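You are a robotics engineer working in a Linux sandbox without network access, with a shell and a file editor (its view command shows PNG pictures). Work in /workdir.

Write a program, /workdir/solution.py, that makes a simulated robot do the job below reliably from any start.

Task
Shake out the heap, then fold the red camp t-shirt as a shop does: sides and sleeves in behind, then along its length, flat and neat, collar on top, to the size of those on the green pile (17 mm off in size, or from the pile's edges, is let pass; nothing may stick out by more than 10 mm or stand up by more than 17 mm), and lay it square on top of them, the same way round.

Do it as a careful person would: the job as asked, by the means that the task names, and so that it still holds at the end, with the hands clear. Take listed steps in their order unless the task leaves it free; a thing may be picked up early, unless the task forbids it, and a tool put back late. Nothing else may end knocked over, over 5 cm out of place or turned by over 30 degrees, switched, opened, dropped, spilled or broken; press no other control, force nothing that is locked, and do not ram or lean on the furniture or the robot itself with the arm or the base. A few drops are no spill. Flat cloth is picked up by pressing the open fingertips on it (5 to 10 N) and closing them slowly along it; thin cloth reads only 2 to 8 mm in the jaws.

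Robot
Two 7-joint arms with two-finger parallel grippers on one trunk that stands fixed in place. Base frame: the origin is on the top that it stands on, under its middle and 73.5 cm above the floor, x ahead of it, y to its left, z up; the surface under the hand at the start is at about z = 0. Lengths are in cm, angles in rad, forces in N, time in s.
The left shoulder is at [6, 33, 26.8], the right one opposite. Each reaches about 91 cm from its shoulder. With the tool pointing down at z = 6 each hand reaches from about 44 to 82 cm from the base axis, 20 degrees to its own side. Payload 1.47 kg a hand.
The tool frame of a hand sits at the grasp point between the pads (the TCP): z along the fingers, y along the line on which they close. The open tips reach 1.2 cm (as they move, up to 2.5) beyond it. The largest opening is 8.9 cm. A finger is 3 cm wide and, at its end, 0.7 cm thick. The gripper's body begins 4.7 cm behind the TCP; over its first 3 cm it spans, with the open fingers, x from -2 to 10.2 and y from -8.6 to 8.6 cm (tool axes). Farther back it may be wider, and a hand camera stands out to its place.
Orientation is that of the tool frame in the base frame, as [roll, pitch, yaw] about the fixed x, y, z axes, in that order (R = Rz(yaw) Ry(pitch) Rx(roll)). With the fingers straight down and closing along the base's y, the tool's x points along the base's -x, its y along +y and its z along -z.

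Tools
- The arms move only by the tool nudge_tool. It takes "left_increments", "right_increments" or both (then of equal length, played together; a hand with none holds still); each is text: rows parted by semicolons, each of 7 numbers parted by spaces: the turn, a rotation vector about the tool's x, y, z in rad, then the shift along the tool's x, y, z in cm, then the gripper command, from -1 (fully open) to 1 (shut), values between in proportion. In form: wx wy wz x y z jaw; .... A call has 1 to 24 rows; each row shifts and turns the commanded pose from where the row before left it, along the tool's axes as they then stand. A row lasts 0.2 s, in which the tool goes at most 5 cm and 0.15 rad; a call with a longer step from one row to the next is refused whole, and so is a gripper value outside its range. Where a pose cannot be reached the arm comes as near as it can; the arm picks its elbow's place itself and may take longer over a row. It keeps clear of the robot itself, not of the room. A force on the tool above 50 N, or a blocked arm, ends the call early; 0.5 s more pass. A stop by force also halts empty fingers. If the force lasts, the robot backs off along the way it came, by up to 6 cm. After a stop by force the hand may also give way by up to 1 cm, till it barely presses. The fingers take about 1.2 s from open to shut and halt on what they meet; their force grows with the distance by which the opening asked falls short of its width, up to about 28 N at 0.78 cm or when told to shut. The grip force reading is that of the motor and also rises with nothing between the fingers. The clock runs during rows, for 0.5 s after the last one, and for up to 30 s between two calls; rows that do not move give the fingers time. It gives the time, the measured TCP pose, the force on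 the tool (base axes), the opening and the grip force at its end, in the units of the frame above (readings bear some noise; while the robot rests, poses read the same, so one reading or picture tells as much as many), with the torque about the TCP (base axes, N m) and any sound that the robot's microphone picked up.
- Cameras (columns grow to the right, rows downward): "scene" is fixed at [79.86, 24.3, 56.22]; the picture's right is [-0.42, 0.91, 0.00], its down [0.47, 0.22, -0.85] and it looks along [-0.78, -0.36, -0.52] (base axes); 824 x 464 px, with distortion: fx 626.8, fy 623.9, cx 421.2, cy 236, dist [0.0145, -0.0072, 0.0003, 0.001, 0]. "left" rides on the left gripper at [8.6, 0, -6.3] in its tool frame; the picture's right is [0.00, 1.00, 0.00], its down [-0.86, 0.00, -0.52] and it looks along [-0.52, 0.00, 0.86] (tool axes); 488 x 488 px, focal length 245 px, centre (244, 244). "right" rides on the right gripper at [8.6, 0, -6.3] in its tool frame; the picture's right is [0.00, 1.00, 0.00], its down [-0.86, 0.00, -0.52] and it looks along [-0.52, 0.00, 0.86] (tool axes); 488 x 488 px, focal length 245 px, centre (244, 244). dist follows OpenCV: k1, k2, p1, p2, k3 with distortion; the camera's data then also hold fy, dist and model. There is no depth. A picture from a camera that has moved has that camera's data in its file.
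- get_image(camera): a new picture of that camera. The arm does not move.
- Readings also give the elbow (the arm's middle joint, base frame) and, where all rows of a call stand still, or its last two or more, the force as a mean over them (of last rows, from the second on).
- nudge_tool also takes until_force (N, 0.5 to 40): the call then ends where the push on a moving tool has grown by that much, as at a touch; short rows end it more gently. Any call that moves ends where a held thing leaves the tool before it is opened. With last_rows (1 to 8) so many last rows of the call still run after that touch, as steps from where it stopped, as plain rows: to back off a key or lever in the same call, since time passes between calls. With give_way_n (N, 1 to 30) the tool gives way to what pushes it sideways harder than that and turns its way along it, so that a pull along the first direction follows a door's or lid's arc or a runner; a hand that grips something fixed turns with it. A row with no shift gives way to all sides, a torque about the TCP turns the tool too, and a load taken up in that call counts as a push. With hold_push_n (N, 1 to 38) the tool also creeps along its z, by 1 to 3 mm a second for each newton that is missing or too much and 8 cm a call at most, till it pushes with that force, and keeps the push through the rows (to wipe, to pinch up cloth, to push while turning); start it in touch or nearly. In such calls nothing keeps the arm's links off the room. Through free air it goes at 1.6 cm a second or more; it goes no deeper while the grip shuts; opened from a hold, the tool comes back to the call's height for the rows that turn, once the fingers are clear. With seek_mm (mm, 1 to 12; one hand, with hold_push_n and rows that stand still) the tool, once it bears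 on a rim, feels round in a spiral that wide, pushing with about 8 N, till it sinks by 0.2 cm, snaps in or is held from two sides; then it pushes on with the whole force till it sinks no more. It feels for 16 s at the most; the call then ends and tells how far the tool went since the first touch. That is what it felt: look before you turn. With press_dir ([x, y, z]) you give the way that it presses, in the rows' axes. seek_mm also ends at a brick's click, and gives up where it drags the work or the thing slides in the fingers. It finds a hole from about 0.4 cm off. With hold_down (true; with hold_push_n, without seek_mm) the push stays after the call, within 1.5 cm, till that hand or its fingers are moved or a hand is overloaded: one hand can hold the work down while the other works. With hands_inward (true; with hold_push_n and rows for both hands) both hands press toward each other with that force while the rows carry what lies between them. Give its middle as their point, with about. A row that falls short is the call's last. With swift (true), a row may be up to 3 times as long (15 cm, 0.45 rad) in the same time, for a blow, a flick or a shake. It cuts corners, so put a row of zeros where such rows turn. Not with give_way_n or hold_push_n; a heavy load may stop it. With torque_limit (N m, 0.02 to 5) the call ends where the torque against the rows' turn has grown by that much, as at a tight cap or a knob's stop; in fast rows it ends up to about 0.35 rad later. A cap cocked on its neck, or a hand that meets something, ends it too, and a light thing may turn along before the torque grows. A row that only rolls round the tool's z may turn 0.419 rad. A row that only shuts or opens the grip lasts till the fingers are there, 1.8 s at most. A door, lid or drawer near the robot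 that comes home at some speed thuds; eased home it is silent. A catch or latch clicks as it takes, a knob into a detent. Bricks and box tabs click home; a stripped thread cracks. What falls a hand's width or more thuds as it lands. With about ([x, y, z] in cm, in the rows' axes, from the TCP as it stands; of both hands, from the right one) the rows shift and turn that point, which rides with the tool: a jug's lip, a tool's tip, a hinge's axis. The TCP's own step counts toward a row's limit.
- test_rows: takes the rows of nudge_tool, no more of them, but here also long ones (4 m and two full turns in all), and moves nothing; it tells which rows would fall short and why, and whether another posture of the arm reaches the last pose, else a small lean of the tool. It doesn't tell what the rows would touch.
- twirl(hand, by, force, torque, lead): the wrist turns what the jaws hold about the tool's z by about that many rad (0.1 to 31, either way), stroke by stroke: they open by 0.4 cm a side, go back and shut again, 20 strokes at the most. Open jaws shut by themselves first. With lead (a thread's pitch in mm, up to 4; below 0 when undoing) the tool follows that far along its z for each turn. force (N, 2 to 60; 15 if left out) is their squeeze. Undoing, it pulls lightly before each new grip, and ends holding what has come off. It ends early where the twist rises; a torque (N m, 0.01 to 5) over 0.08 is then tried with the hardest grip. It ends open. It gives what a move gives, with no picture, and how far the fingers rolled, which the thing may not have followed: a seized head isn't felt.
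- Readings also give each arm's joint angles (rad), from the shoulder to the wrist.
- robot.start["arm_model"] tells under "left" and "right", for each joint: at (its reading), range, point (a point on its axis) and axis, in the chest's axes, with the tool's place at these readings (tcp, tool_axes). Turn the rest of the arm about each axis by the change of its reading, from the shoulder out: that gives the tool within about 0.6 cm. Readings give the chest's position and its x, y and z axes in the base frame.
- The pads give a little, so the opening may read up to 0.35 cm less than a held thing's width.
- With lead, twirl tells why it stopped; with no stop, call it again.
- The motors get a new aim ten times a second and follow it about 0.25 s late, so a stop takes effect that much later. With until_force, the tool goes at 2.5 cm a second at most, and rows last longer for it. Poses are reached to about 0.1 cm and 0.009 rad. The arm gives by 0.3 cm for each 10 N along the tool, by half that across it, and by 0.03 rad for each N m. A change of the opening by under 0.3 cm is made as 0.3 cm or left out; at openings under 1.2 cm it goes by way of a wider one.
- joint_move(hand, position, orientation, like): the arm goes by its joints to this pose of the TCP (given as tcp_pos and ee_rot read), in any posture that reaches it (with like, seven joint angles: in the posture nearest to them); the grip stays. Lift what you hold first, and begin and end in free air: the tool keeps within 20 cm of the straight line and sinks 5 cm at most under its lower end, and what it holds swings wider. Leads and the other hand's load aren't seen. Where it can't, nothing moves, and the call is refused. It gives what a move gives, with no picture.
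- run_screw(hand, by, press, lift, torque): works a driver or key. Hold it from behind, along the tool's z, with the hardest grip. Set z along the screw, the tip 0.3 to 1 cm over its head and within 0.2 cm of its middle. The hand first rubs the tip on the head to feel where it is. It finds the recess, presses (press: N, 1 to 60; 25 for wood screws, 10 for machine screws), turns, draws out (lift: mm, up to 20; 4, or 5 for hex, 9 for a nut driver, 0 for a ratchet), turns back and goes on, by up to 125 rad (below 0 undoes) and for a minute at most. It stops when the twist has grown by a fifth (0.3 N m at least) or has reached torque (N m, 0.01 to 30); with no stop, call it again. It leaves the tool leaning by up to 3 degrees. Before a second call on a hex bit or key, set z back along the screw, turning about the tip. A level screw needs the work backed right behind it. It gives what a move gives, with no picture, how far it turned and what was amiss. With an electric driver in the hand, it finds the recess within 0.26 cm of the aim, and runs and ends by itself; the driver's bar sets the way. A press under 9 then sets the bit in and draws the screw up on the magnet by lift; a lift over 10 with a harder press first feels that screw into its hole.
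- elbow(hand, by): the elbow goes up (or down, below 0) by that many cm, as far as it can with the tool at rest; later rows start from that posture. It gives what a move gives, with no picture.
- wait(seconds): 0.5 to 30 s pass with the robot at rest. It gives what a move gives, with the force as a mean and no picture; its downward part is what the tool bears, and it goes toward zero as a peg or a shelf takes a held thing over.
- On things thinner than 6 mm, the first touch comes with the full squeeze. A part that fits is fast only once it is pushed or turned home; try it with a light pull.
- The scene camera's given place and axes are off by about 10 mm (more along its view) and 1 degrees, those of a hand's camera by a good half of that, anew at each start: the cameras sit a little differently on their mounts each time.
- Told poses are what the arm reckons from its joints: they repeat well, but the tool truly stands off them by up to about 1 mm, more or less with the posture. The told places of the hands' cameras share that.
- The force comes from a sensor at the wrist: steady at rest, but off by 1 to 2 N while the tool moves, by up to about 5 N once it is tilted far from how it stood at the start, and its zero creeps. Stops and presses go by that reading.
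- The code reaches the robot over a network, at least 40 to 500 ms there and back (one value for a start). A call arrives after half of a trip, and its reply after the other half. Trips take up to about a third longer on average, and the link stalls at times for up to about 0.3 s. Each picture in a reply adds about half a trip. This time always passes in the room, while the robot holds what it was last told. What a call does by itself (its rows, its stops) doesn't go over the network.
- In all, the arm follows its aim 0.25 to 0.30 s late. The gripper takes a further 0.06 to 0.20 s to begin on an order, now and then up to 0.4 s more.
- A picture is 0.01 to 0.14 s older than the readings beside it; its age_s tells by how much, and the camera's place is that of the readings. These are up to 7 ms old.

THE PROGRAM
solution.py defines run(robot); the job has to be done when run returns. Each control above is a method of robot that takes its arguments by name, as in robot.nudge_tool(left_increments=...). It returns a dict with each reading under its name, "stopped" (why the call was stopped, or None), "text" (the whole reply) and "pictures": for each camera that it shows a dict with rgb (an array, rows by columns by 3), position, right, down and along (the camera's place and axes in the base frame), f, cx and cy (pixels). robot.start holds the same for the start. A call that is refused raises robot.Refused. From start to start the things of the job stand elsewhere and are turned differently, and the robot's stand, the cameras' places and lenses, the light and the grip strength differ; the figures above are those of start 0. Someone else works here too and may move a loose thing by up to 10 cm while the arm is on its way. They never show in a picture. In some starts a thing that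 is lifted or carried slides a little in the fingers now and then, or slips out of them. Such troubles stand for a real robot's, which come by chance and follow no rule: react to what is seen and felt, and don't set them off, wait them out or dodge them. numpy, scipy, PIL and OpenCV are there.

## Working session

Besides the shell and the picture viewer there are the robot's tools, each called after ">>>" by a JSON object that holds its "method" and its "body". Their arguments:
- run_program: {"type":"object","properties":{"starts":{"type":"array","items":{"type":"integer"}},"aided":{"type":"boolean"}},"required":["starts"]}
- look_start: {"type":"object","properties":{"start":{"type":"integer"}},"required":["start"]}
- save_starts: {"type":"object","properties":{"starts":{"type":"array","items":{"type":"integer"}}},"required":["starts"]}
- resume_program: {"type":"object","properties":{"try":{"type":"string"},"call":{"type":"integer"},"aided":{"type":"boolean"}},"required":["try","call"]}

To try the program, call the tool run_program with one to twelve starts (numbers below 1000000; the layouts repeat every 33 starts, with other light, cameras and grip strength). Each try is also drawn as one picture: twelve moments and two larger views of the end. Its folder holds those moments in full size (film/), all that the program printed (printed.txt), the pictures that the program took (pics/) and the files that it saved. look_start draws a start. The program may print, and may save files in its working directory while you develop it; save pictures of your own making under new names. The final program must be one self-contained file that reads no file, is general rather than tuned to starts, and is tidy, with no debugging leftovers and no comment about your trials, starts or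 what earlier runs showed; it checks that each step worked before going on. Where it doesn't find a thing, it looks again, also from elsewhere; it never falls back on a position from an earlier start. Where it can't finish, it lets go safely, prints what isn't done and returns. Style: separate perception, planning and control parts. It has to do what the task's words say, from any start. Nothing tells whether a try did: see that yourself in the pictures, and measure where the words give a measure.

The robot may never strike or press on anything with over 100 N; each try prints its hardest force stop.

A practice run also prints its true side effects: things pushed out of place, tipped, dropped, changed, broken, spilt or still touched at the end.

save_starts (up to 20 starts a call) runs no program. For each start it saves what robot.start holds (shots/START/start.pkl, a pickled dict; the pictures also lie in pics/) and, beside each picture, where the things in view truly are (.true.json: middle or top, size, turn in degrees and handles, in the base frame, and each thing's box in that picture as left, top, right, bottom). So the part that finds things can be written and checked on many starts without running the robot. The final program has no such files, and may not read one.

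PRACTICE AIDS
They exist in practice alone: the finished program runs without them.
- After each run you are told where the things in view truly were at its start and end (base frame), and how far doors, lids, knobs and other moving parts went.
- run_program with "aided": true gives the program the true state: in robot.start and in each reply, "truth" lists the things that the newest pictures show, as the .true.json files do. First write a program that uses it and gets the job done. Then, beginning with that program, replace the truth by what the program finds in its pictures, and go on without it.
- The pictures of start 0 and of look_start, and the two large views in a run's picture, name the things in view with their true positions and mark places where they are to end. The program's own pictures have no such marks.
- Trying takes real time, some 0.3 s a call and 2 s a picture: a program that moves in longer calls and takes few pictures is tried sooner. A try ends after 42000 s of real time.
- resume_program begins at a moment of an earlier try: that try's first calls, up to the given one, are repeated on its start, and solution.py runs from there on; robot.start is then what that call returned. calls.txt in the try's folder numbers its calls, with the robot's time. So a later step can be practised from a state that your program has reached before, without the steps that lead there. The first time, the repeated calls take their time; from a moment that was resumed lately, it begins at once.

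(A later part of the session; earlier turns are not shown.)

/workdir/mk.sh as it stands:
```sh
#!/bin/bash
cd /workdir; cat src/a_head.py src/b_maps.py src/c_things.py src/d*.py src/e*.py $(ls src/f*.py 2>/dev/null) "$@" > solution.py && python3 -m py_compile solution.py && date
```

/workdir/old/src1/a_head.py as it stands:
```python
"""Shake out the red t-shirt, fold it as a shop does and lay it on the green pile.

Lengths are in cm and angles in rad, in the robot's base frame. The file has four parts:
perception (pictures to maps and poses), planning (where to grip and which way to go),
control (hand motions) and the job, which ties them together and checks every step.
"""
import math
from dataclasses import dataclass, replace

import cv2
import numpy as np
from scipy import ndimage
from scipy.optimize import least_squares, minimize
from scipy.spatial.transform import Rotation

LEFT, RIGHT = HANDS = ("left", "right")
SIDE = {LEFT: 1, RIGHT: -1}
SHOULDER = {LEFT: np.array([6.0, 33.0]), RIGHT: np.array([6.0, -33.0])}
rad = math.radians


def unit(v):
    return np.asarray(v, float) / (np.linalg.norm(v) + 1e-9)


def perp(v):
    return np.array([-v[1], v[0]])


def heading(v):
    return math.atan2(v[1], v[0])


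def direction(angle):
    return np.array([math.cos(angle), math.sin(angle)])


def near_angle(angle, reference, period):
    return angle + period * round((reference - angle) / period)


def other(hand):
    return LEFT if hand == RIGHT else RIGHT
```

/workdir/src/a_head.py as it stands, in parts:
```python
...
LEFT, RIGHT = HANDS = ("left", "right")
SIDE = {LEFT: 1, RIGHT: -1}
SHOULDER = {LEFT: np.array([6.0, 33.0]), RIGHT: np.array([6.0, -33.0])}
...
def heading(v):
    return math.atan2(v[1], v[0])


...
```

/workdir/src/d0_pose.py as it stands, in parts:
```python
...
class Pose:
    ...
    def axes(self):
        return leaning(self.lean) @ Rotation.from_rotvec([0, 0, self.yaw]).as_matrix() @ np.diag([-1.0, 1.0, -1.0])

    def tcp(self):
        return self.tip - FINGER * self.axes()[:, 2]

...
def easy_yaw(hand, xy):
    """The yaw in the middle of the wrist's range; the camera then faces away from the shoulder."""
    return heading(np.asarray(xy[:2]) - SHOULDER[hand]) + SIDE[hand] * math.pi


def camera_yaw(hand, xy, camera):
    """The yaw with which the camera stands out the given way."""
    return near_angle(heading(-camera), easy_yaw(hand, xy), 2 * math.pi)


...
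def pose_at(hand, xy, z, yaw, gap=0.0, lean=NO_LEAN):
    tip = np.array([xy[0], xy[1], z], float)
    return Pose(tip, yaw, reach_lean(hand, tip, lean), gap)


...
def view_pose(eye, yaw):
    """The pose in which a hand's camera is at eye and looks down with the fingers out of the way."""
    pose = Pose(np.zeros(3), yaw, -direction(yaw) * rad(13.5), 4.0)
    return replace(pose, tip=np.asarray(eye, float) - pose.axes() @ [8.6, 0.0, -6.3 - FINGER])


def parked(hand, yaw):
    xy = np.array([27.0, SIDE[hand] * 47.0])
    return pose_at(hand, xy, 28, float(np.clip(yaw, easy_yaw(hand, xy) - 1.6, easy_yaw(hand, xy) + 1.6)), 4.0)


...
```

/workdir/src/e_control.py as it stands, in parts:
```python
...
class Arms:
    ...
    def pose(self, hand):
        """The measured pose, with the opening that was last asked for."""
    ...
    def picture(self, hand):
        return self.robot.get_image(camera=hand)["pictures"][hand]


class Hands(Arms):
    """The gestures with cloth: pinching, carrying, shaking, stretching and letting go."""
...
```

View /workdir/runs/028_start20/film.png

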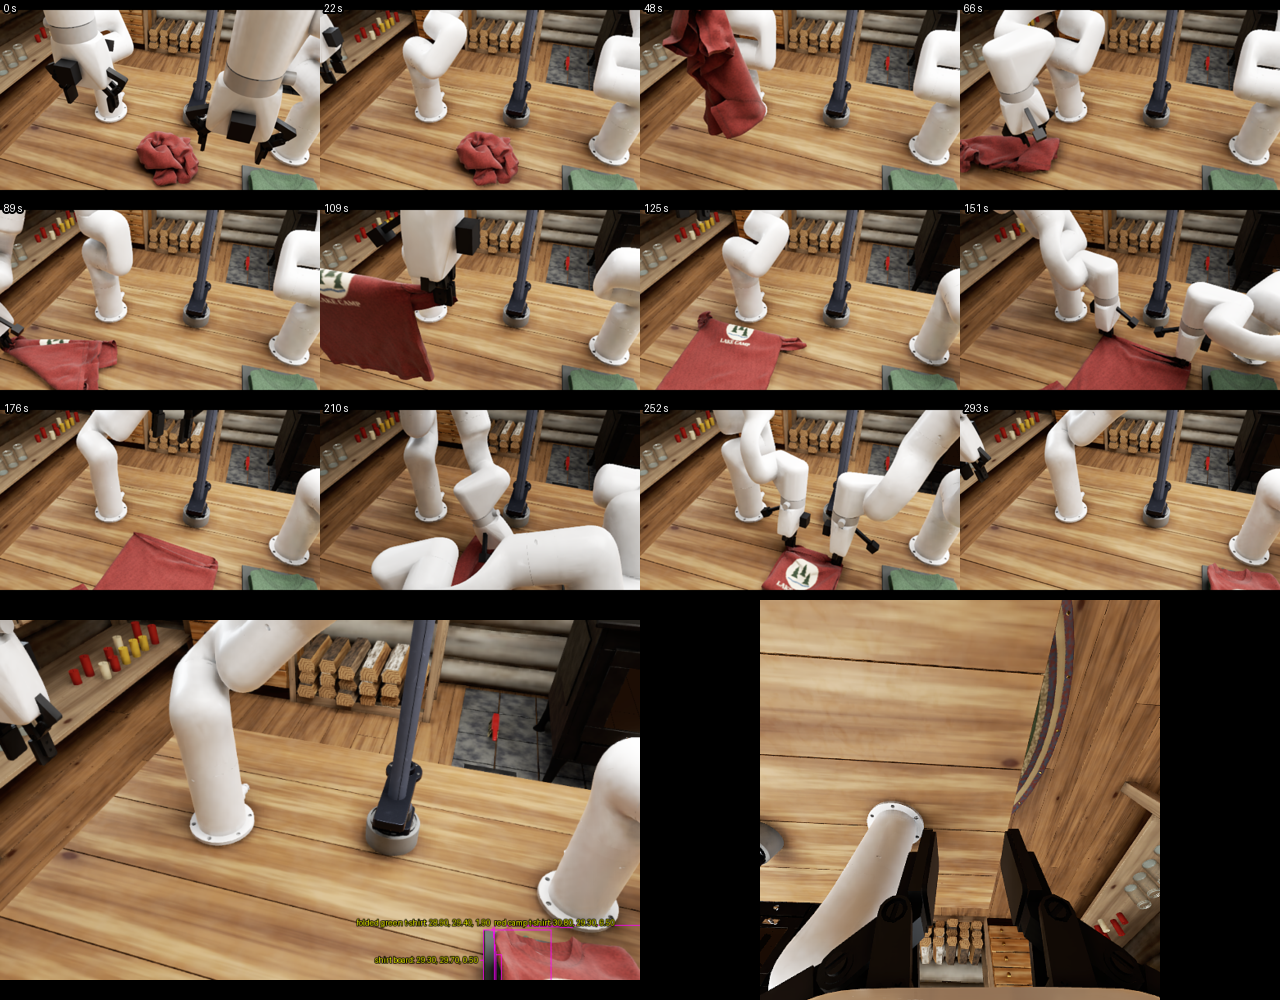

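```bash
cd /workdir && for s in 8 6 9; do echo == $s; grep -E '##|stretch|tip/take|trail/take|sleeves/take' runs/028_start$s/log.txt | cut -c1-170 | awk '/##/ || /stretch/ || /g0\./' | head -40; done; python3 dev/sv.py 6 028_8 028_6 028_9
```

```text
== 8
[20] trail/take t=46.2 real=249 | l [27.1,47.0,30.5] F[-0.1,0.2,0.0] g4.0 e51 | r [41.1,1.5,3.2] F[-0.7,0.1,5.9] g0.8 e52 
[33] trail/take t=82.2 real=635 | l [27.1,46.9,30.5] F[-0.1,0.0,-0.2] g4.0 e51 | r [42.5,-5.0,2.9] F[0.9,0.2,5.9] g0.72 e52 
[40] take_far_tip/take t=103.3 real=963 | l [44.7,0.8,15.4] F[-0.1,0.1,0.4] g4.0 e53 | r [41.9,-33.9,4.5] F[-0.1,0.3,0.3] g0.44 e56 
[41] take_far_tip/take t=105.1 real=994 | l [44.7,0.9,3.7] F[-0.2,-0.1,0.2] g4.0 e49 | r [41.9,-33.9,4.5] F[-0.1,0.3,0.5] g0.44 e56 
[42] take_far_tip/take t=109.5 real=1081 | l [44.8,0.7,2.8] F[0.5,0.4,5.7] g0.28 e49 | r [41.9,-33.9,4.5] F[0.0,0.3,0.4] g0.44 e56 
[44] stretch/carry t=115.9 real=1201 | l [49.2,16.6,43.1] F[0.0,-1.5,-0.1] g0.28 e56 | r [49.1,-24.4,43.5] F[0.0,1.7,-0.8] g0.44 e56 STOP stopped in row 10 (left hand): t
## Starting again: the shirt would come to lie on its back
[59] trail/take t=155.6 real=1518 | l [27.0,47.0,30.5] F[-0.4,-0.1,-0.1] g4.04 e51 | r [27.1,14.8,2.8] F[0.0,0.1,4.6] g0.4 e50 
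[70] trail/take t=191.4 real=1866 | l [27.0,47.0,30.5] F[-0.3,-0.3,0.1] g4.04 e51 | r [51.8,6.3,2.9] F[0.5,-0.7,5.7] g0.84 e45 
[77] take_far_tip/take t=211.3 real=2151 | l [46.3,6.3,15.5] F[-0.2,0.2,-0.3] g4.04 e54 | r [42.0,-33.8,4.4] F[0.0,0.0,0.1] g0.4 e56 
[78] take_far_tip/take t=213.1 real=2179 | l [46.2,6.2,3.6] F[-0.8,-0.4,-0.1] g4.04 e50 | r [42.0,-33.8,4.4] F[0.0,0.1,0.3] g0.4 e56 
[79] take_far_tip/take t=222.1 real=2319 | l [46.4,6.1,2.8] F[-0.4,-0.1,5.8] g0.68 e49 | r [42.0,-33.8,4.4] F[0.1,0.1,0.1] g0.4 e56 
[81] stretch/carry t=227.4 real=2400 | l [48.8,18.4,43.2] F[-0.8,-2.0,-0.5] g0.32 e56 | r [49.2,-26.5,43.4] F[-0.1,1.4,-0.6] g0.4 e56 STOP stopped in row 8 (left hand): t
[94] take_sleeves/take t=265.6 real=2831 | l [48.2,-3.4,2.7] F[-1.5,0.8,6.7] g0.36 e43 | r [23.8,-24.4,2.9] F[-0.1,0.3,6.2] g0.76 e54 
[96] stretch/carry t=271.6 real=2931 | l [48.9,14.9,43.2] F[-0.3,-1.8,-0.6] g0.32 e56 | r [48.9,-22.9,43.2] F[0.0,1.3,-0.5] g0.36 e56 STOP stopped in row 9 (left hand): t
## Starting again: the hands do not hold the shirt by its corners
[108] trail/take t=309.7 real=3225 | l [27.0,47.0,30.5] F[-0.4,-0.3,-0.3] g3.96 e50 | r [47.0,6.4,2.7] F[1.6,-0.4,5.7] g0.36 e48 
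[119] trail/take t=345.1 real=3405 | l [27.0,47.0,30.5] F[-0.3,-0.1,-0.4] g3.96 e50 | r [34.1,7.4,2.7] F[-0.6,-0.5,5.9] g0.4 e51 
[126] take_far_tip/take t=365.3 real=3592 | l [35.0,6.2,15.5] F[-0.6,-0.2,-0.4] g3.96 e43 | r [42.0,-34.1,4.5] F[0.3,0.2,0.3] g0.36 e56 
[127] take_far_tip/take t=367.9 real=3618 | l [35.1,6.0,3.7] F[-0.4,-0.5,-0.3] g3.96 e40 | r [42.0,-34.1,4.5] F[0.2,0.0,0.4] g0.36 e56 
[128] take_far_tip/take t=372.3 real=3667 | l [35.2,5.9,2.8] F[-1.0,-0.1,6.3] g0.4 e40 | r [42.0,-34.1,4.5] F[0.2,0.1,0.4] g0.36 e56 
[130] stretch/carry t=378.3 real=3724 | l [48.9,19.3,43.3] F[-0.5,-2.3,-0.7] g0.4 e53 | r [49.1,-27.4,43.4] F[0.2,2.0,-0.5] g0.36 e56 STOP stopped in row 9 (left hand): t
## CAP
== 6
[20] trail/take t=40.1 real=252 | l [27.1,47.0,30.5] F[0.3,0.1,0.3] g3.96 e51 | r [54.4,6.6,3.0] F[-0.3,0.8,5.9] g0.64 e41 
[33] trail/take t=70.2 real=567 | l [26.9,47.1,30.6] F[0.1,-0.2,0.3] g3.96 e51 | r [48.7,-4.0,2.7] F[0.6,-0.6,6.7] g0.36 e44 
[40] take_far_tip/take t=90.3 real=847 | l [47.7,4.5,15.5] F[-0.1,-0.3,0.9] g3.96 e53 | r [41.9,-34.0,4.4] F[0.2,0.4,0.2] g0.36 e56 
[41] take_far_tip/take t=92.7 real=887 | l [47.6,4.6,3.6] F[0.0,0.0,0.5] g3.96 e49 | r [41.9,-34.0,4.4] F[0.2,0.3,0.1] g0.36 e56 
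[42] take_far_tip/take t=99.5 real=1002 | l [47.7,4.5,2.7] F[0.5,-0.4,5.7] g0.33 e48 | r [41.9,-34.0,4.4] F[0.2,0.3,0.1] g0.36 e56 
[44] stretch/carry t=104.5 real=1077 | l [49.2,17.9,43.2] F[0.0,-1.5,0.2] g0.33 e56 | r [49.1,-25.9,43.6] F[0.0,1.3,-0.3] g0.36 e56 STOP stopped in row 9 (right hand): th
## Starting again: the shirt lies on its back
[70] trail/take t=171.1 real=1682 | l [27.0,47.0,30.4] F[0.2,0.1,0.2] g3.83 e31 | r [22.0,12.8,2.7] F[0.4,0.2,4.7] g0.36 e52 
[77] take_far_tip/take t=189.7 real=1987 | l [47.3,4.9,15.6] F[0.0,0.3,-0.1] g3.83 e54 | r [41.8,-33.9,4.4] F[0.0,0.2,0.5] g0.33 e56 
[78] take_far_tip/take t=191.3 real=2017 | l [47.3,4.9,3.6] F[0.2,0.3,0.1] g3.83 e50 | r [41.8,-33.9,4.4] F[0.0,0.1,0.5] g0.33 e56 
[79] take_far_tip/take t=199.9 real=2202 | l [47.4,4.8,2.8] F[0.2,-0.2,5.9] g0.72 e50 | r [41.8,-33.9,4.4] F[0.0,0.2,0.5] g0.33 e56 
[81] stretch/carry t=204.8 real=2292 | l [49.1,17.4,43.2] F[0.4,-1.6,-0.3] g0.68 e56 | r [49.1,-25.6,43.4] F[0.0,1.6,-0.2] g0.33 e56 STOP stopped in row 8 (right hand): t
[94] take_sleeves/take t=234.7 real=2720 | l [35.5,8.2,2.9] F[-0.1,0.8,5.9] g0.75 e53 | r [24.3,-25.3,2.8] F[0.0,0.5,6.0] g0.88 e53 
[96] stretch/carry t=240.0 real=2816 | l [49.1,15.9,43.3] F[0.4,-1.5,-0.2] g0.72 e55 | r [48.9,-23.6,43.2] F[0.1,1.4,-0.4] g0.85 e56 STOP stopped in row 8 (left hand): th
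## Starting again: the hands do not hold the shirt by its corners
[108] trail/take t=274.7 real=3151 | l [27.0,47.0,30.5] F[0.6,0.1,0.4] g4.08 e37 | r [41.6,2.9,2.7] F[0.6,1.1,6.0] g0.75 e51 
[119] trail/take t=309.4 real=3420 | l [26.9,47.0,30.6] F[0.5,0.2,0.0] g4.08 e37 | r [35.8,1.4,2.9] F[0.3,-0.9,6.2] g0.56 e52 
[126] take_far_tip/take t=331.7 real=3585 | l [36.6,9.2,15.6] F[0.6,0.3,0.4] g4.08 e55 | r [41.9,-33.7,4.4] F[0.3,0.0,0.1] g0.23 e56 
[127] take_far_tip/take t=333.5 real=3598 | l [36.5,9.4,3.7] F[0.5,0.3,0.6] g4.08 e55 | r [41.9,-33.7,4.4] F[0.1,0.1,0.1] g0.23 e56 
[128] take_far_tip/take t=338.4 real=3639 | l [36.6,9.4,2.7] F[0.8,-0.2,5.2] g0.36 e54 | r [41.9,-33.7,4.4] F[0.2,0.1,0.2] g0.23 e56 
[130] stretch/carry t=343.7 real=3680 | l [48.9,19.5,43.3] F[0.8,-0.6,-0.1] g0.36 e56 | r [48.9,-27.5,43.5] F[0.4,0.8,-0.5] g0.23 e56 
## CAP
== 9
[20] trail/take t=43.5 real=243 | l [27.1,47.0,30.5] F[0.0,-0.7,0.0] g3.96 e51 | r [42.0,-0.3,3.2] F[-0.9,-0.1,6.3] g0.88 e52 
[33] trail/take t=78.9 real=672 | l [27.0,47.0,30.5] F[-0.3,-0.1,0.1] g3.96 e51 | r [44.6,-15.3,3.0] F[0.6,-0.8,5.8] g0.88 e54 
[40] take_far_tip/take t=98.0 real=1040 | l [40.6,-15.4,15.4] F[0.1,-0.4,0.1] g3.96 e47 | r [43.1,-43.8,4.4] F[0.2,0.6,1.9] g0.56 e56 
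[41] take_far_tip/take t=99.7 real=1083 | l [40.4,-15.4,3.7] F[0.1,-0.2,-0.2] g3.96 e43 | r [43.1,-43.8,4.4] F[0.0,0.6,1.9] g0.56 e56 
[42] take_far_tip/take t=104.3 real=1206 | l [40.5,-15.5,2.8] F[0.1,-1.1,5.6] g0.32 e43 | r [43.1,-43.8,4.4] F[0.1,0.7,2.0] g0.56 e56 
[44] stretch/carry t=109.6 real=1313 | l [50.2,2.4,43.1] F[-0.2,-1.5,-0.5] g0.32 e52 | r [50.0,-30.4,43.4] F[-0.1,1.0,-0.2] g0.56 e56 STOP stopped in row 8 (right hand): 
## Starting again: the hands do not hold the shirt by its corners
[58] trail/take t=148.0 real=1728 | l [26.9,47.0,30.4] F[-0.2,-0.5,0.2] g3.92 e37 | r [43.9,-12.8,2.7] F[0.4,0.6,6.1] g0.72 e54 
[69] trail/take t=180.3 real=2035 | l [27.0,47.0,30.5] F[-0.2,-0.4,0.3] g3.92 e37 | r [38.3,-6.2,2.7] F[-0.6,-1.4,7.7] g0.36 e52 
[76] take_far_tip/take t=203.1 real=2336 | l [53.0,-4.9,15.5] F[-0.1,0.0,0.5] g3.92 e49 | r [43.0,-43.7,4.5] F[-0.3,0.3,0.1] g0.36 e56 
[77] take_far_tip/take t=204.9 real=2362 | l [53.0,-4.7,3.7] F[0.2,-0.6,0.6] g3.92 e45 | r [43.0,-43.7,4.5] F[-0.3,0.4,0.0] g0.36 e56 
[78] take_far_tip/take t=210.6 real=2464 | l [53.1,-4.9,2.7] F[-0.6,0.1,6.4] g0.4 e45 | r [43.0,-43.7,4.5] F[-0.2,0.1,0.1] g0.36 e56 
[80] stretch/carry t=215.9 real=2561 | l [50.2,8.7,43.1] F[-0.2,-1.8,0.2] g0.4 e54 | r [50.1,-36.7,43.4] F[0.2,1.6,-0.4] g0.36 e56 STOP stopped in row 9 (left hand): the 
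## Starting again: the shirt lies on its back
[106] trail/take t=283.1 real=3060 | l [27.0,47.0,30.5] F[0.2,-0.6,0.2] g3.88 e33 | r [56.3,10.2,2.8] F[0.0,-0.4,5.6] g0.24 e41 
[113] take_far_tip/take t=303.1 real=3241 | l [49.7,-2.5,15.4] F[0.2,-0.2,0.1] g3.88 e52 | r [43.0,-43.9,4.3] F[-0.2,0.1,0.7] g0.24 e56 
[114] take_far_tip/take t=304.8 real=3257 | l [49.8,-2.3,3.7] F[0.5,0.0,0.6] g3.88 e48 | r [43.0,-43.9,4.3] F[-0.2,0.1,0.4] g0.24 e56 
[115] take_far_tip/take t=314.1 real=3356 | l [49.8,-2.5,2.7] F[-0.7,0.2,5.4] g0.4 e48 | r [43.0,-43.9,4.3] F[-0.1,0.1,0.2] g0.24 e56 
[117] stretch/carry t=319.2 real=3403 | l [50.0,9.5,43.3] F[0.2,-2.0,0.1] g0.4 e55 | r [50.0,-37.5,43.5] F[-0.1,1.4,-0.5] g0.24 e56 
[130] stretch/carry t=350.1 real=3572 | l [47.8,6.5,51.1] F[0.2,-0.6,-0.4] g0.2 e54 | r [48.1,-22.5,51.2] F[-0.1,0.2,-0.3] g0.28 e56 
## CAP
```

View /workdir/dev/m.png

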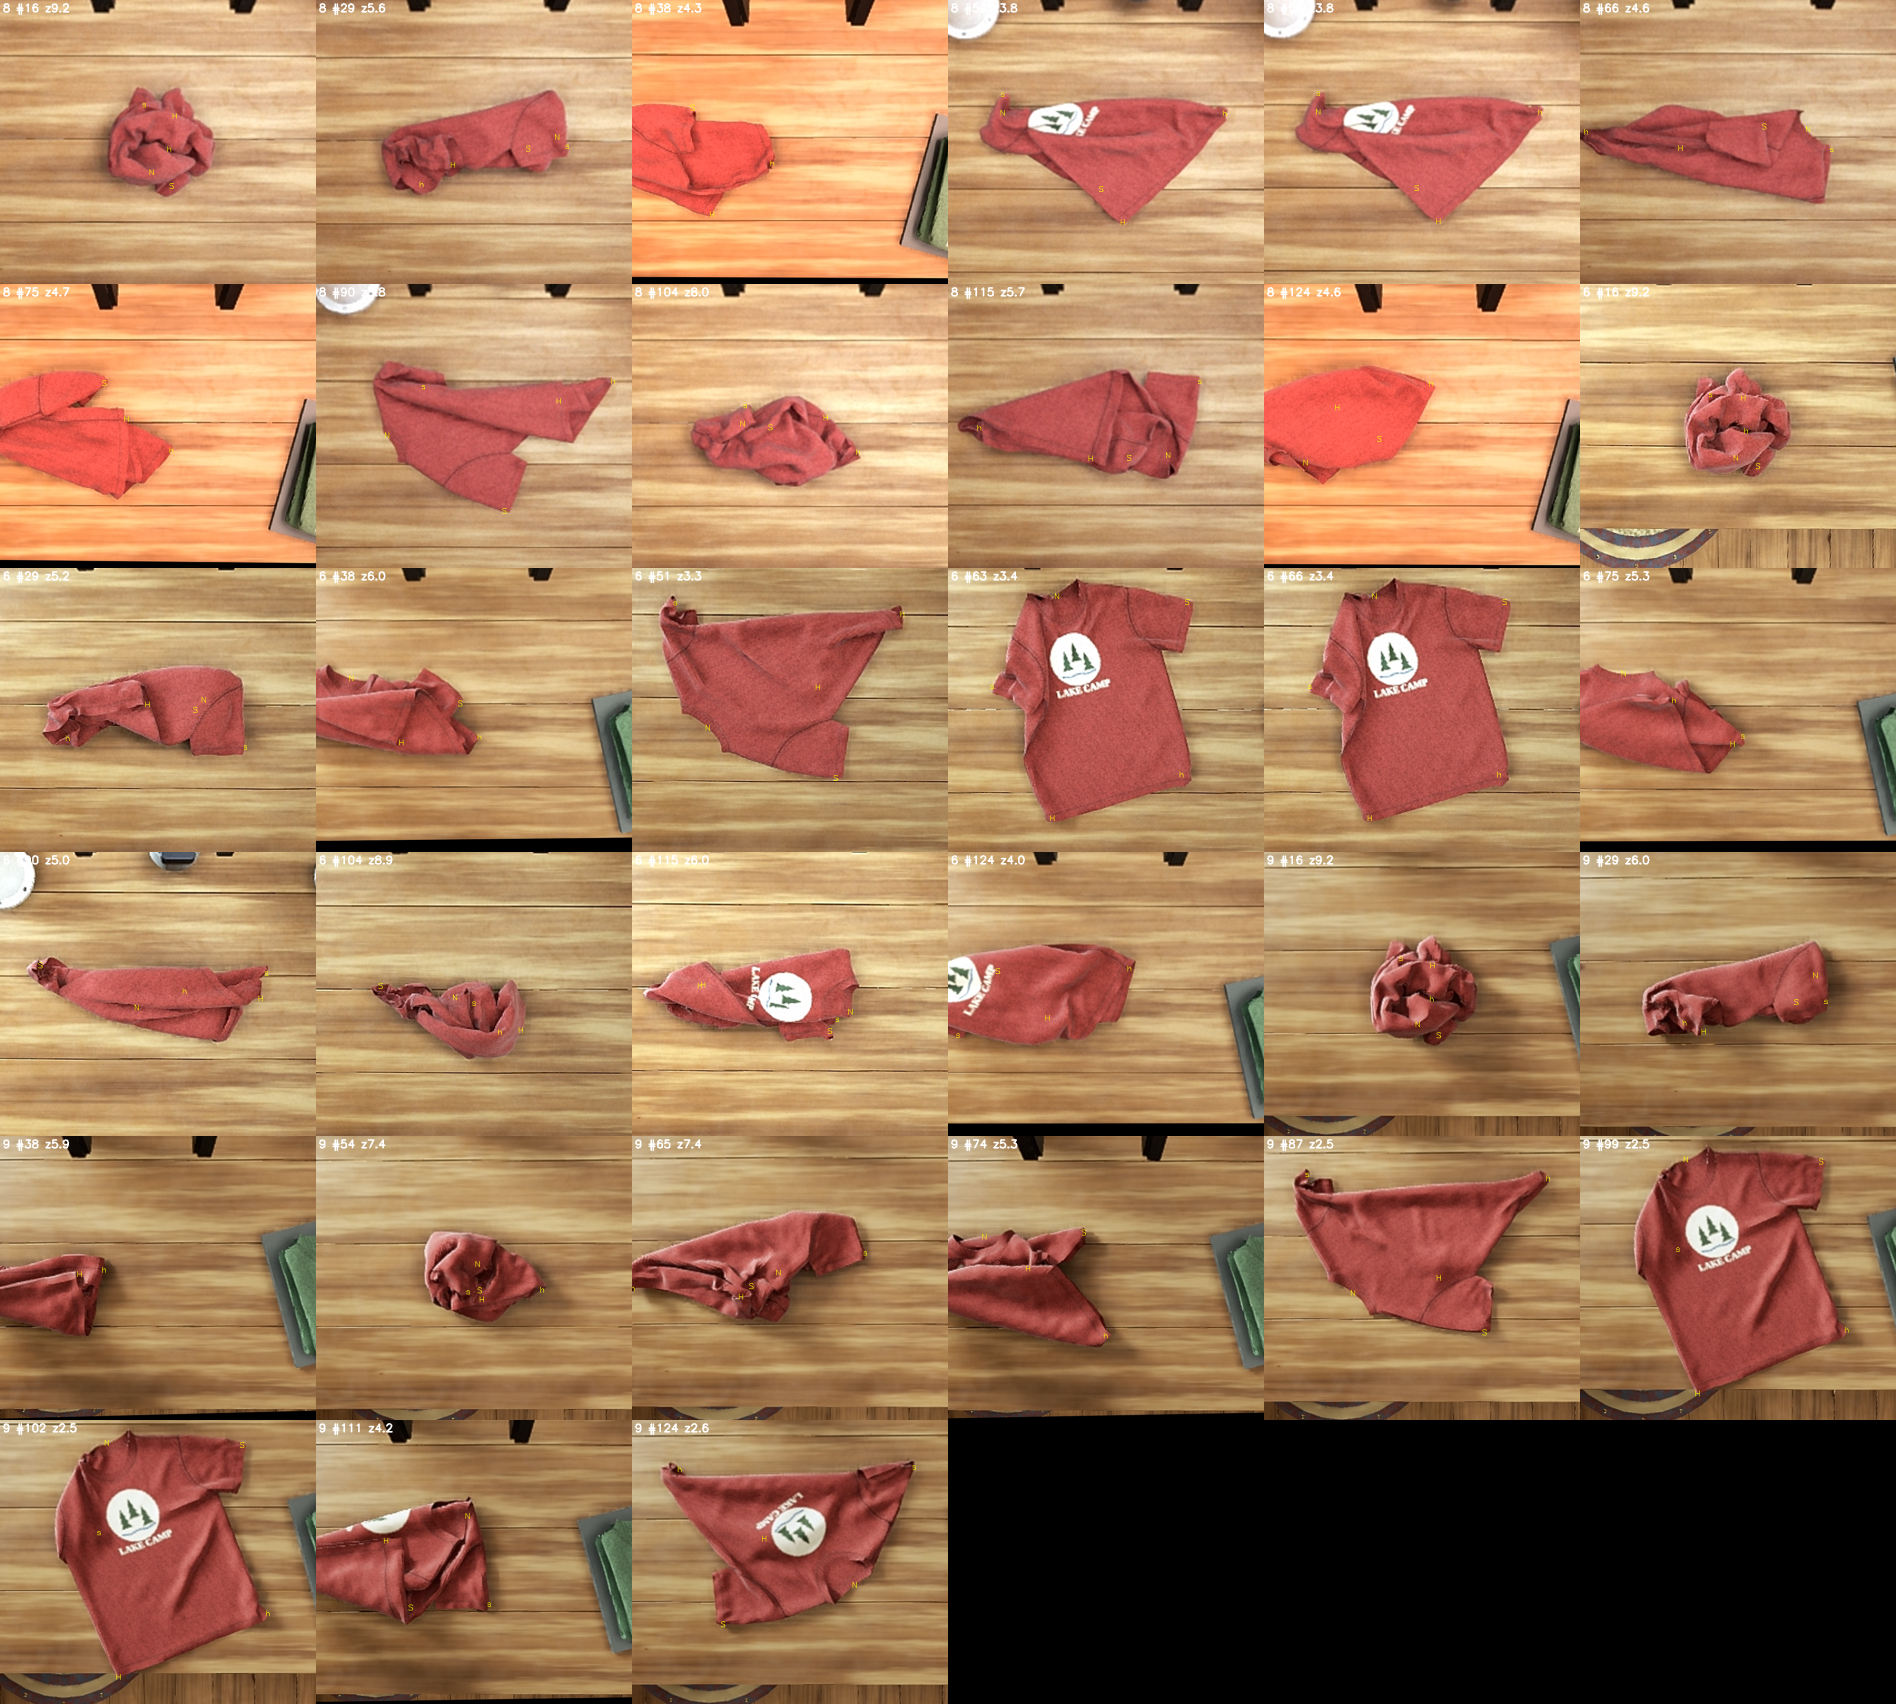

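```bash
cd /workdir && python3 dev/sv.py 6 028_0:45 028_1:45 028_14:45 028_3:45 028_29:45
```

```text
(no output)
```

View /workdir/dev/m.png

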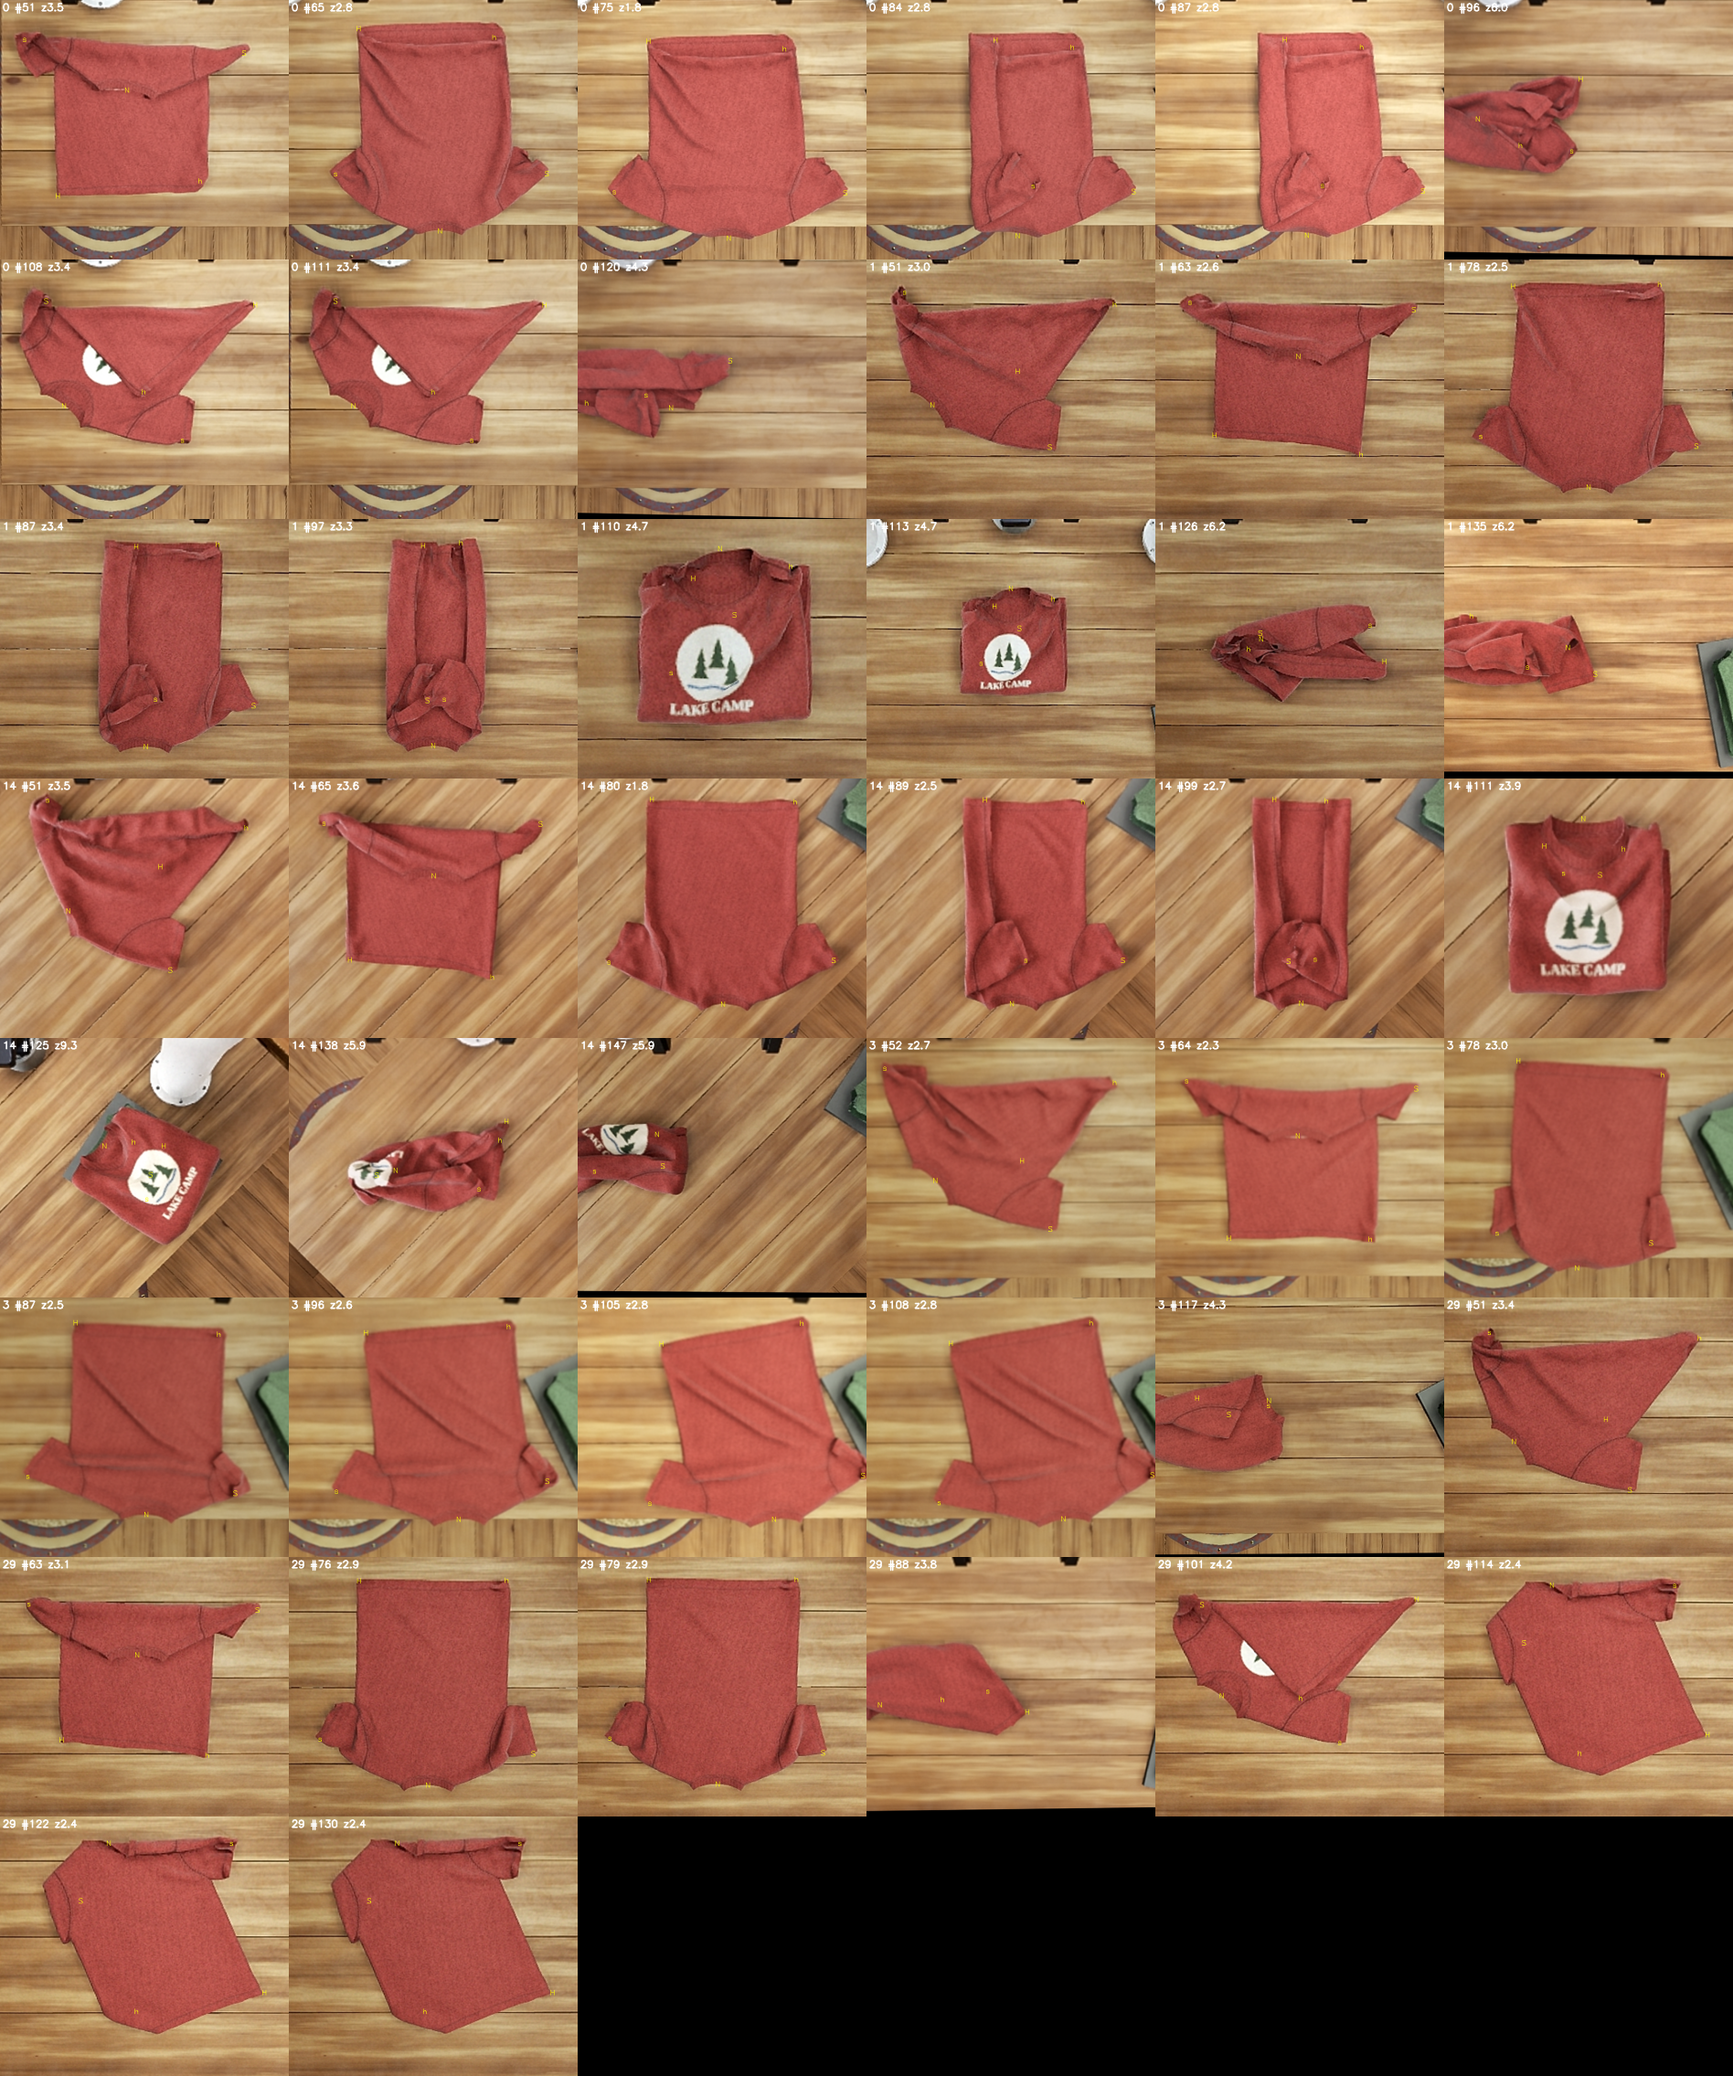

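```bash
cd /workdir && cat > dev/j1.py <<'EOF'
def run(robot):
    import time
    H=Hands(robot); print("wall",time.time())
    for h in HANDS:
        print(h,[ (j.get("range")) for j in robot.start["arm_model"][h]["joints"]] if "joints" in robot.start["arm_model"][h] else robot.start["arm_model"][h])
    def jm(h,p):
        like=[-SIDE[h]*heading(p.xy-SHOULDER[h]),-0.3,0,2.1,0,1.3,SIDE[h]*(p.yaw-easy_yaw(h,p.xy))]
        t=H.reply["t"]
        try:
            H.reply=robot.joint_move(hand=h,position=[float(x) for x in p.tcp()],orientation=[float(x) for x in Rotation.from_matrix(p.axes()).as_euler("xyz")],like=[float(x) for x in like])
            print(h,p.tip.round(),"dt",round(H.reply["t"]-t,1),"like",np.round(like,2),"got",H.reply[h+"_joint angles"],"e",H.reply[h+"_elbow"],"err",np.round(H.pose(h).tip-p.tip,2),round(H.pose(h).yaw-p.yaw,3),H.reply["stopped"])
        except robot.Refused as e: print(h,p.tip.round(),"REFUSED",e)
    for h in HANDS: jm(h,parked(h,easy_yaw(h,[27,SIDE[h]*47])))
    for h in HANDS:
        s=SIDE[h]
        for xy,z,dy in [((16,-20*s),15,1.0),((50,10*s),15,-1),((14,12*s),15,2.0),((23,37*s),14,0),((60,-10*s),15,0),((24,42*s),14,-2.5)]:
            jm(h,pose_at(h,xy,z,easy_yaw(h,xy)+dy*s))
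            jm(h,view_pose((35,0,58),s*math.pi))
        jm(h,parked(h,easy_yaw(h,[27,s*47])))
    # two hands close together
    jm(LEFT,pose_at(LEFT,(45,8),15,camera_yaw(LEFT,(45,8),np.array([0,1.]))))
    jm(RIGHT,pose_at(RIGHT,(45,-8),15,camera_yaw(RIGHT,(45,-8),np.array([0,-1.]))))
    jm(RIGHT,pose_at(RIGHT,(45,6),15,camera_yaw(RIGHT,(45,-8),np.array([0,-1.]))))
    jm(RIGHT,pose_at(RIGHT,(45,30),15,camera_yaw(RIGHT,(45,-8),np.array([0,-1.]))))
    print(H.reply["text"])
    for i in range(10): H.picture(RIGHT)
    print("wall",time.time())
EOF
./mk.sh dev/j1.py
```

```text
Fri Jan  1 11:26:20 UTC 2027
```

>>> {"method": "run_program", "body": {"starts": [8], "aided": true}}

```text
start 8: the program ran to its end; ended at 93 s after 42 calls; force stops 0; side effects: none; picture: runs/029_start8/film.png
truly, at the start (base frame, cm): red camp t-shirt middle [41.7, -7.1, 2.9], its own corners (two of the hem, then the upper outer ends) [[36.8, -3.9, 0.1], [43.1, -4.9, 0.1], [50.1, -4.5, 0.2], [34.6, -9.6, 0.1]], the middle of its top edge [47.5, -8.3, 1.7], 20% lying open; folded green t-shirt middle [51.6, 40.8, 4.0], turned 76.0 degrees
truly, at the end (base frame, cm): red camp t-shirt middle [41.7, -7.1, 2.9], its own corners (two of the hem, then the upper outer ends) [[36.8, -3.9, 0.1], [43.1, -4.9, 0.1], [50.1, -4.5, 0.2], [34.6, -9.6, 0.1]], the middle of its top edge [47.5, -8.3, 1.7], 20% lying open; folded green t-shirt middle [51.6, 40.8, 4.0], turned 76.0 degrees; folded green t-shirt middle [51.7, 40.6, 1.9], turned 73.0 degrees; shirt board middle [51.8, 40.4, 0.5], turned 74.0 degrees
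   0.    1.3  -0.  ] got [0.037, -1.215, -0.257, 3.014, -0.246, 1.34, 0.237] e [-19.6, -35.31, 41.78] err [-0.    0.01  0.  ] -0.003 None
right [29. -0. 47.] dt 3.4 like [ 0.97 -0.3   0.    2.1   0.    1.3   0.97] got [0.668, -0.253, 0.349, 1.539, -0.119, 1.716, 0.984] e [2.92, -33.2, 56.4] err [ 0.01 -0.03  0.04] 0.003 None
right [60. 10. 15.] dt 3.0 like [ 0.67 -0.3   0.    2.1   0.    1.3  -0.  ] got [0.665, 0.85, 0.016, 0.951, -0.01, 1.309, 0.002] e [26.0, -17.18, 42.21] err [0.03 0.05 0.09] 0.003 None
right [29. -0. 47.] dt 2.2 like [ 0.97 -0.3   0.    2.1   0.    1.3   0.97] got [0.745, -0.246, 0.29, 1.534, -0.134, 1.719, 1.005] e [3.31, -33.39, 56.39] err [-0.06  0.01  0.15] -0.003 None
right [ 24. -42.  14.] dt 4.4 like [-0.46 -0.3   0.    2.1   0.    1.3  -2.5 ] got [0.08, -1.143, -0.508, 2.944, -0.478, 1.316, -2.058] e [-18.5, -37.51, 43.13] err [-0.02  0.04  0.04] 0.005 None
right [29. -0. 47.] dt 4.6 like [ 0.97 -0.3   0.    2.1   0.    1.3   0.97] got [0.663, -0.255, 0.351, 1.541, -0.112, 1.712, 0.986] e [2.79, -33.19, 56.4] err [-0.04  0.03  0.08] -0.002 None
right [ 27. -47.  28.] dt 2.4 like [-0.59 -0.3   0.    2.1   0.    1.3  -0.  ] got [-0.595, -0.799, 0.0, 2.473, 0.003, 1.464, -0.009] e [-8.39, -23.31, 51.0] err [-0.05 -0.05  0.03] 0.004 None
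left [45.  8. 15.] dt 3.5 like [ 0.57 -0.3   0.    2.1   0.    1.3   2.14] got [0.45, 0.038, 0.12, 2.155, -0.003, 0.946, 2.14] e [11.41, 29.71, 55.9] err [-0.02 -0.05  0.02] -0.003 None
right [45. -8. 15.] dt 4.2 like [ 0.57 -0.3   0.    2.1   0.    1.3   2.14] got [0.433, 0.042, 0.138, 2.15, -0.007, 0.953, 2.147] e [11.5, -29.69, 55.91] err [ 0.05 -0.01  0.04] -0.0 None
right [45.  6. 15.] REFUSED it found no way there; nothing moved
right [45. 30. 15.] REFUSED it found no way there; nothing moved
t: 88.6
left_tcp_pos: [44.99, 8.01, 17.53]
left_ee_rot: [3.142, 0.003, 1.568]
left_wrist_force: [-0.1, 0.1, 0.1]
left_moment: [-0.01, -0.01, 0.01]
left_finger_gap: 8.88
left_gripper_force: 0.1
left_joint angles: [0.45, 0.038, 0.12, 2.155, -0.002, 0.946, 2.14]
left_elbow: [11.41, 29.71, 55.9]
right_tcp_pos: [45.05, -8.01, 17.54]
right_ee_rot: [3.14, -0.002, -1.571]
right_wrist_force: [0.0, -0.2, -0.1]
right_moment: [0.02, 0.0, -0.01]
right_finger_gap: 8.88
right_gripper_force: 0.1
right_joint angles: [0.433, 0.042, 0.138, 2.15, -0.007, 0.953, 2.147]
right_elbow: [11.5, -29.69, 55.91]
chest position: [-0.0, -0.0, 26.8]
chest axes: [[1.0, 0.0, 0.0], [0.0, 1.0, 0.0], [0.0, 0.0, 1.0]]
wall 1798802899.8796072
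```

>>> {"method": "run_program", "body": {"starts": [6], "aided": true}}

```text
start 6: the program ran to its end; ended at 83 s after 42 calls; force stops 0; side effects: none; picture: runs/030_start6/film.png
truly, at the start (base frame, cm): red camp t-shirt middle [53.3, -2.2, 2.9], its own corners (two of the hem, then the upper outer ends) [[47.8, -0.4, 0.1], [54.1, 0.2, 0.1], [60.8, 2.4, 0.2], [47.1, -6.5, 0.1]], the middle of its top edge [59.2, -1.8, 1.7], 20% lying open; folded green t-shirt middle [50.2, 41.6, 4.0], turned 104.0 degrees; folded green t-shirt middle [50.3, 40.6, 1.9], turned 101.0 degrees; shirt board middle [50.5, 41.3, 0.5], turned 102.0 degrees
truly, at the end (base frame, cm): red camp t-shirt middle [53.3, -2.2, 2.9], its own corners (two of the hem, then the upper outer ends) [[47.8, -0.4, 0.1], [54.1, 0.2, 0.1], [60.8, 2.4, 0.2], [47.1, -6.5, 0.1]], the middle of its top edge [59.2, -1.8, 1.7], 20% lying open; folded green t-shirt middle [50.2, 41.6, 4.0], turned 104.0 degrees; folded green t-shirt middle [50.3, 40.6, 1.9], turned 101.0 degrees; shirt board middle [50.5, 41.3, 0.5], turned 102.0 degrees
 2.1   0.    1.3  -0.  ] got [0.033, -1.222, -0.255, 3.018, -0.246, 1.339, 0.23] e [-19.72, -35.21, 41.6] err [ 0.03 -0.05  0.01] 0.001 None
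right [29. -0. 47.] dt 3.2 like [ 0.97 -0.3   0.    2.1   0.    1.3   0.97] got [0.679, -0.26, 0.337, 1.55, -0.119, 1.709, 0.988] e [2.8, -33.42, 56.4] err [ 0.05 -0.08 -0.02] -0.002 None
right [60. 10. 15.] dt 2.8 like [ 0.67 -0.3   0.    2.1   0.    1.3  -0.  ] got [0.663, 0.845, 0.019, 0.958, -0.016, 1.304, 0.005] e [26.0, -17.28, 42.29] err [-0.    0.08  0.07] 0.004 None
right [29. -0. 47.] dt 2.8 like [ 0.97 -0.3   0.    2.1   0.    1.3   0.97] got [0.721, -0.253, 0.304, 1.545, -0.122, 1.71, 0.993] e [3.11, -33.51, 56.38] err [-0.01  0.01  0.03] 0.001 None
right [ 24. -42.  14.] dt 4.2 like [-0.46 -0.3   0.    2.1   0.    1.3  -2.5 ] got [0.08, -1.134, -0.51, 2.943, -0.478, 1.311, -2.056] e [-18.31, -37.49, 43.3] err [ 0.05  0.04 -0.04] 0.001 None
right [29. -0. 47.] dt 4.4 like [ 0.97 -0.3   0.    2.1   0.    1.3   0.97] got [0.654, -0.255, 0.356, 1.543, -0.11, 1.71, 0.984] e [2.8, -33.12, 56.4] err [ 0.03  0.07 -0.04] -0.002 None
right [ 27. -47.  28.] dt 2.2 like [-0.59 -0.3   0.    2.1   0.    1.3  -0.  ] got [-0.593, -0.798, 0.005, 2.473, 0.002, 1.464, 0.002] e [-8.28, -23.3, 51.01] err [-0.01  0.04 -0.05] -0.004 None
left [45.  8. 15.] dt 3.3 like [ 0.57 -0.3   0.    2.1   0.    1.3   2.14] got [0.443, 0.038, 0.129, 2.157, -0.007, 0.942, 2.145] e [11.42, 29.7, 55.89] err [ 0.   -0.03 -0.04] -0.002 None
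right [45. -8. 15.] dt 4.0 like [ 0.57 -0.3   0.    2.1   0.    1.3   2.14] got [0.475, 0.038, 0.094, 2.157, 0.0, 0.946, 2.142] e [11.39, -29.69, 55.91] err [-0.   -0.02 -0.04] -0.0 None
right [45.  6. 15.] REFUSED it found no way there; nothing moved
right [45. 30. 15.] REFUSED it found no way there; nothing moved
t: 82.3
left_tcp_pos: [45.01, 8.03, 17.47]
left_ee_rot: [3.14, 0.002, 1.569]
left_wrist_force: [0.0, 0.1, 0.5]
left_moment: [-0.02, 0.0, 0.01]
left_finger_gap: 8.88
left_gripper_force: 0.1
left_joint angles: [0.443, 0.038, 0.127, 2.157, -0.007, 0.944, 2.143]
left_elbow: [11.42, 29.7, 55.89]
right_tcp_pos: [45.0, -8.03, 17.46]
right_ee_rot: [3.14, 0.004, -1.571]
right_wrist_force: [0.1, -0.1, 0.0]
right_moment: [0.01, 0.01, 0.0]
right_finger_gap: 8.88
right_gripper_force: 0.1
right_joint angles: [0.475, 0.038, 0.094, 2.157, 0.0, 0.946, 2.142]
right_elbow: [11.39, -29.69, 55.91]
chest position: [-0.0, 0.01, 26.82]
chest axes: [[1.0, 0.0, 0.0], [0.0, 1.0, 0.0], [0.0, 0.0, 1.0]]
wall 1798803018.223565
```

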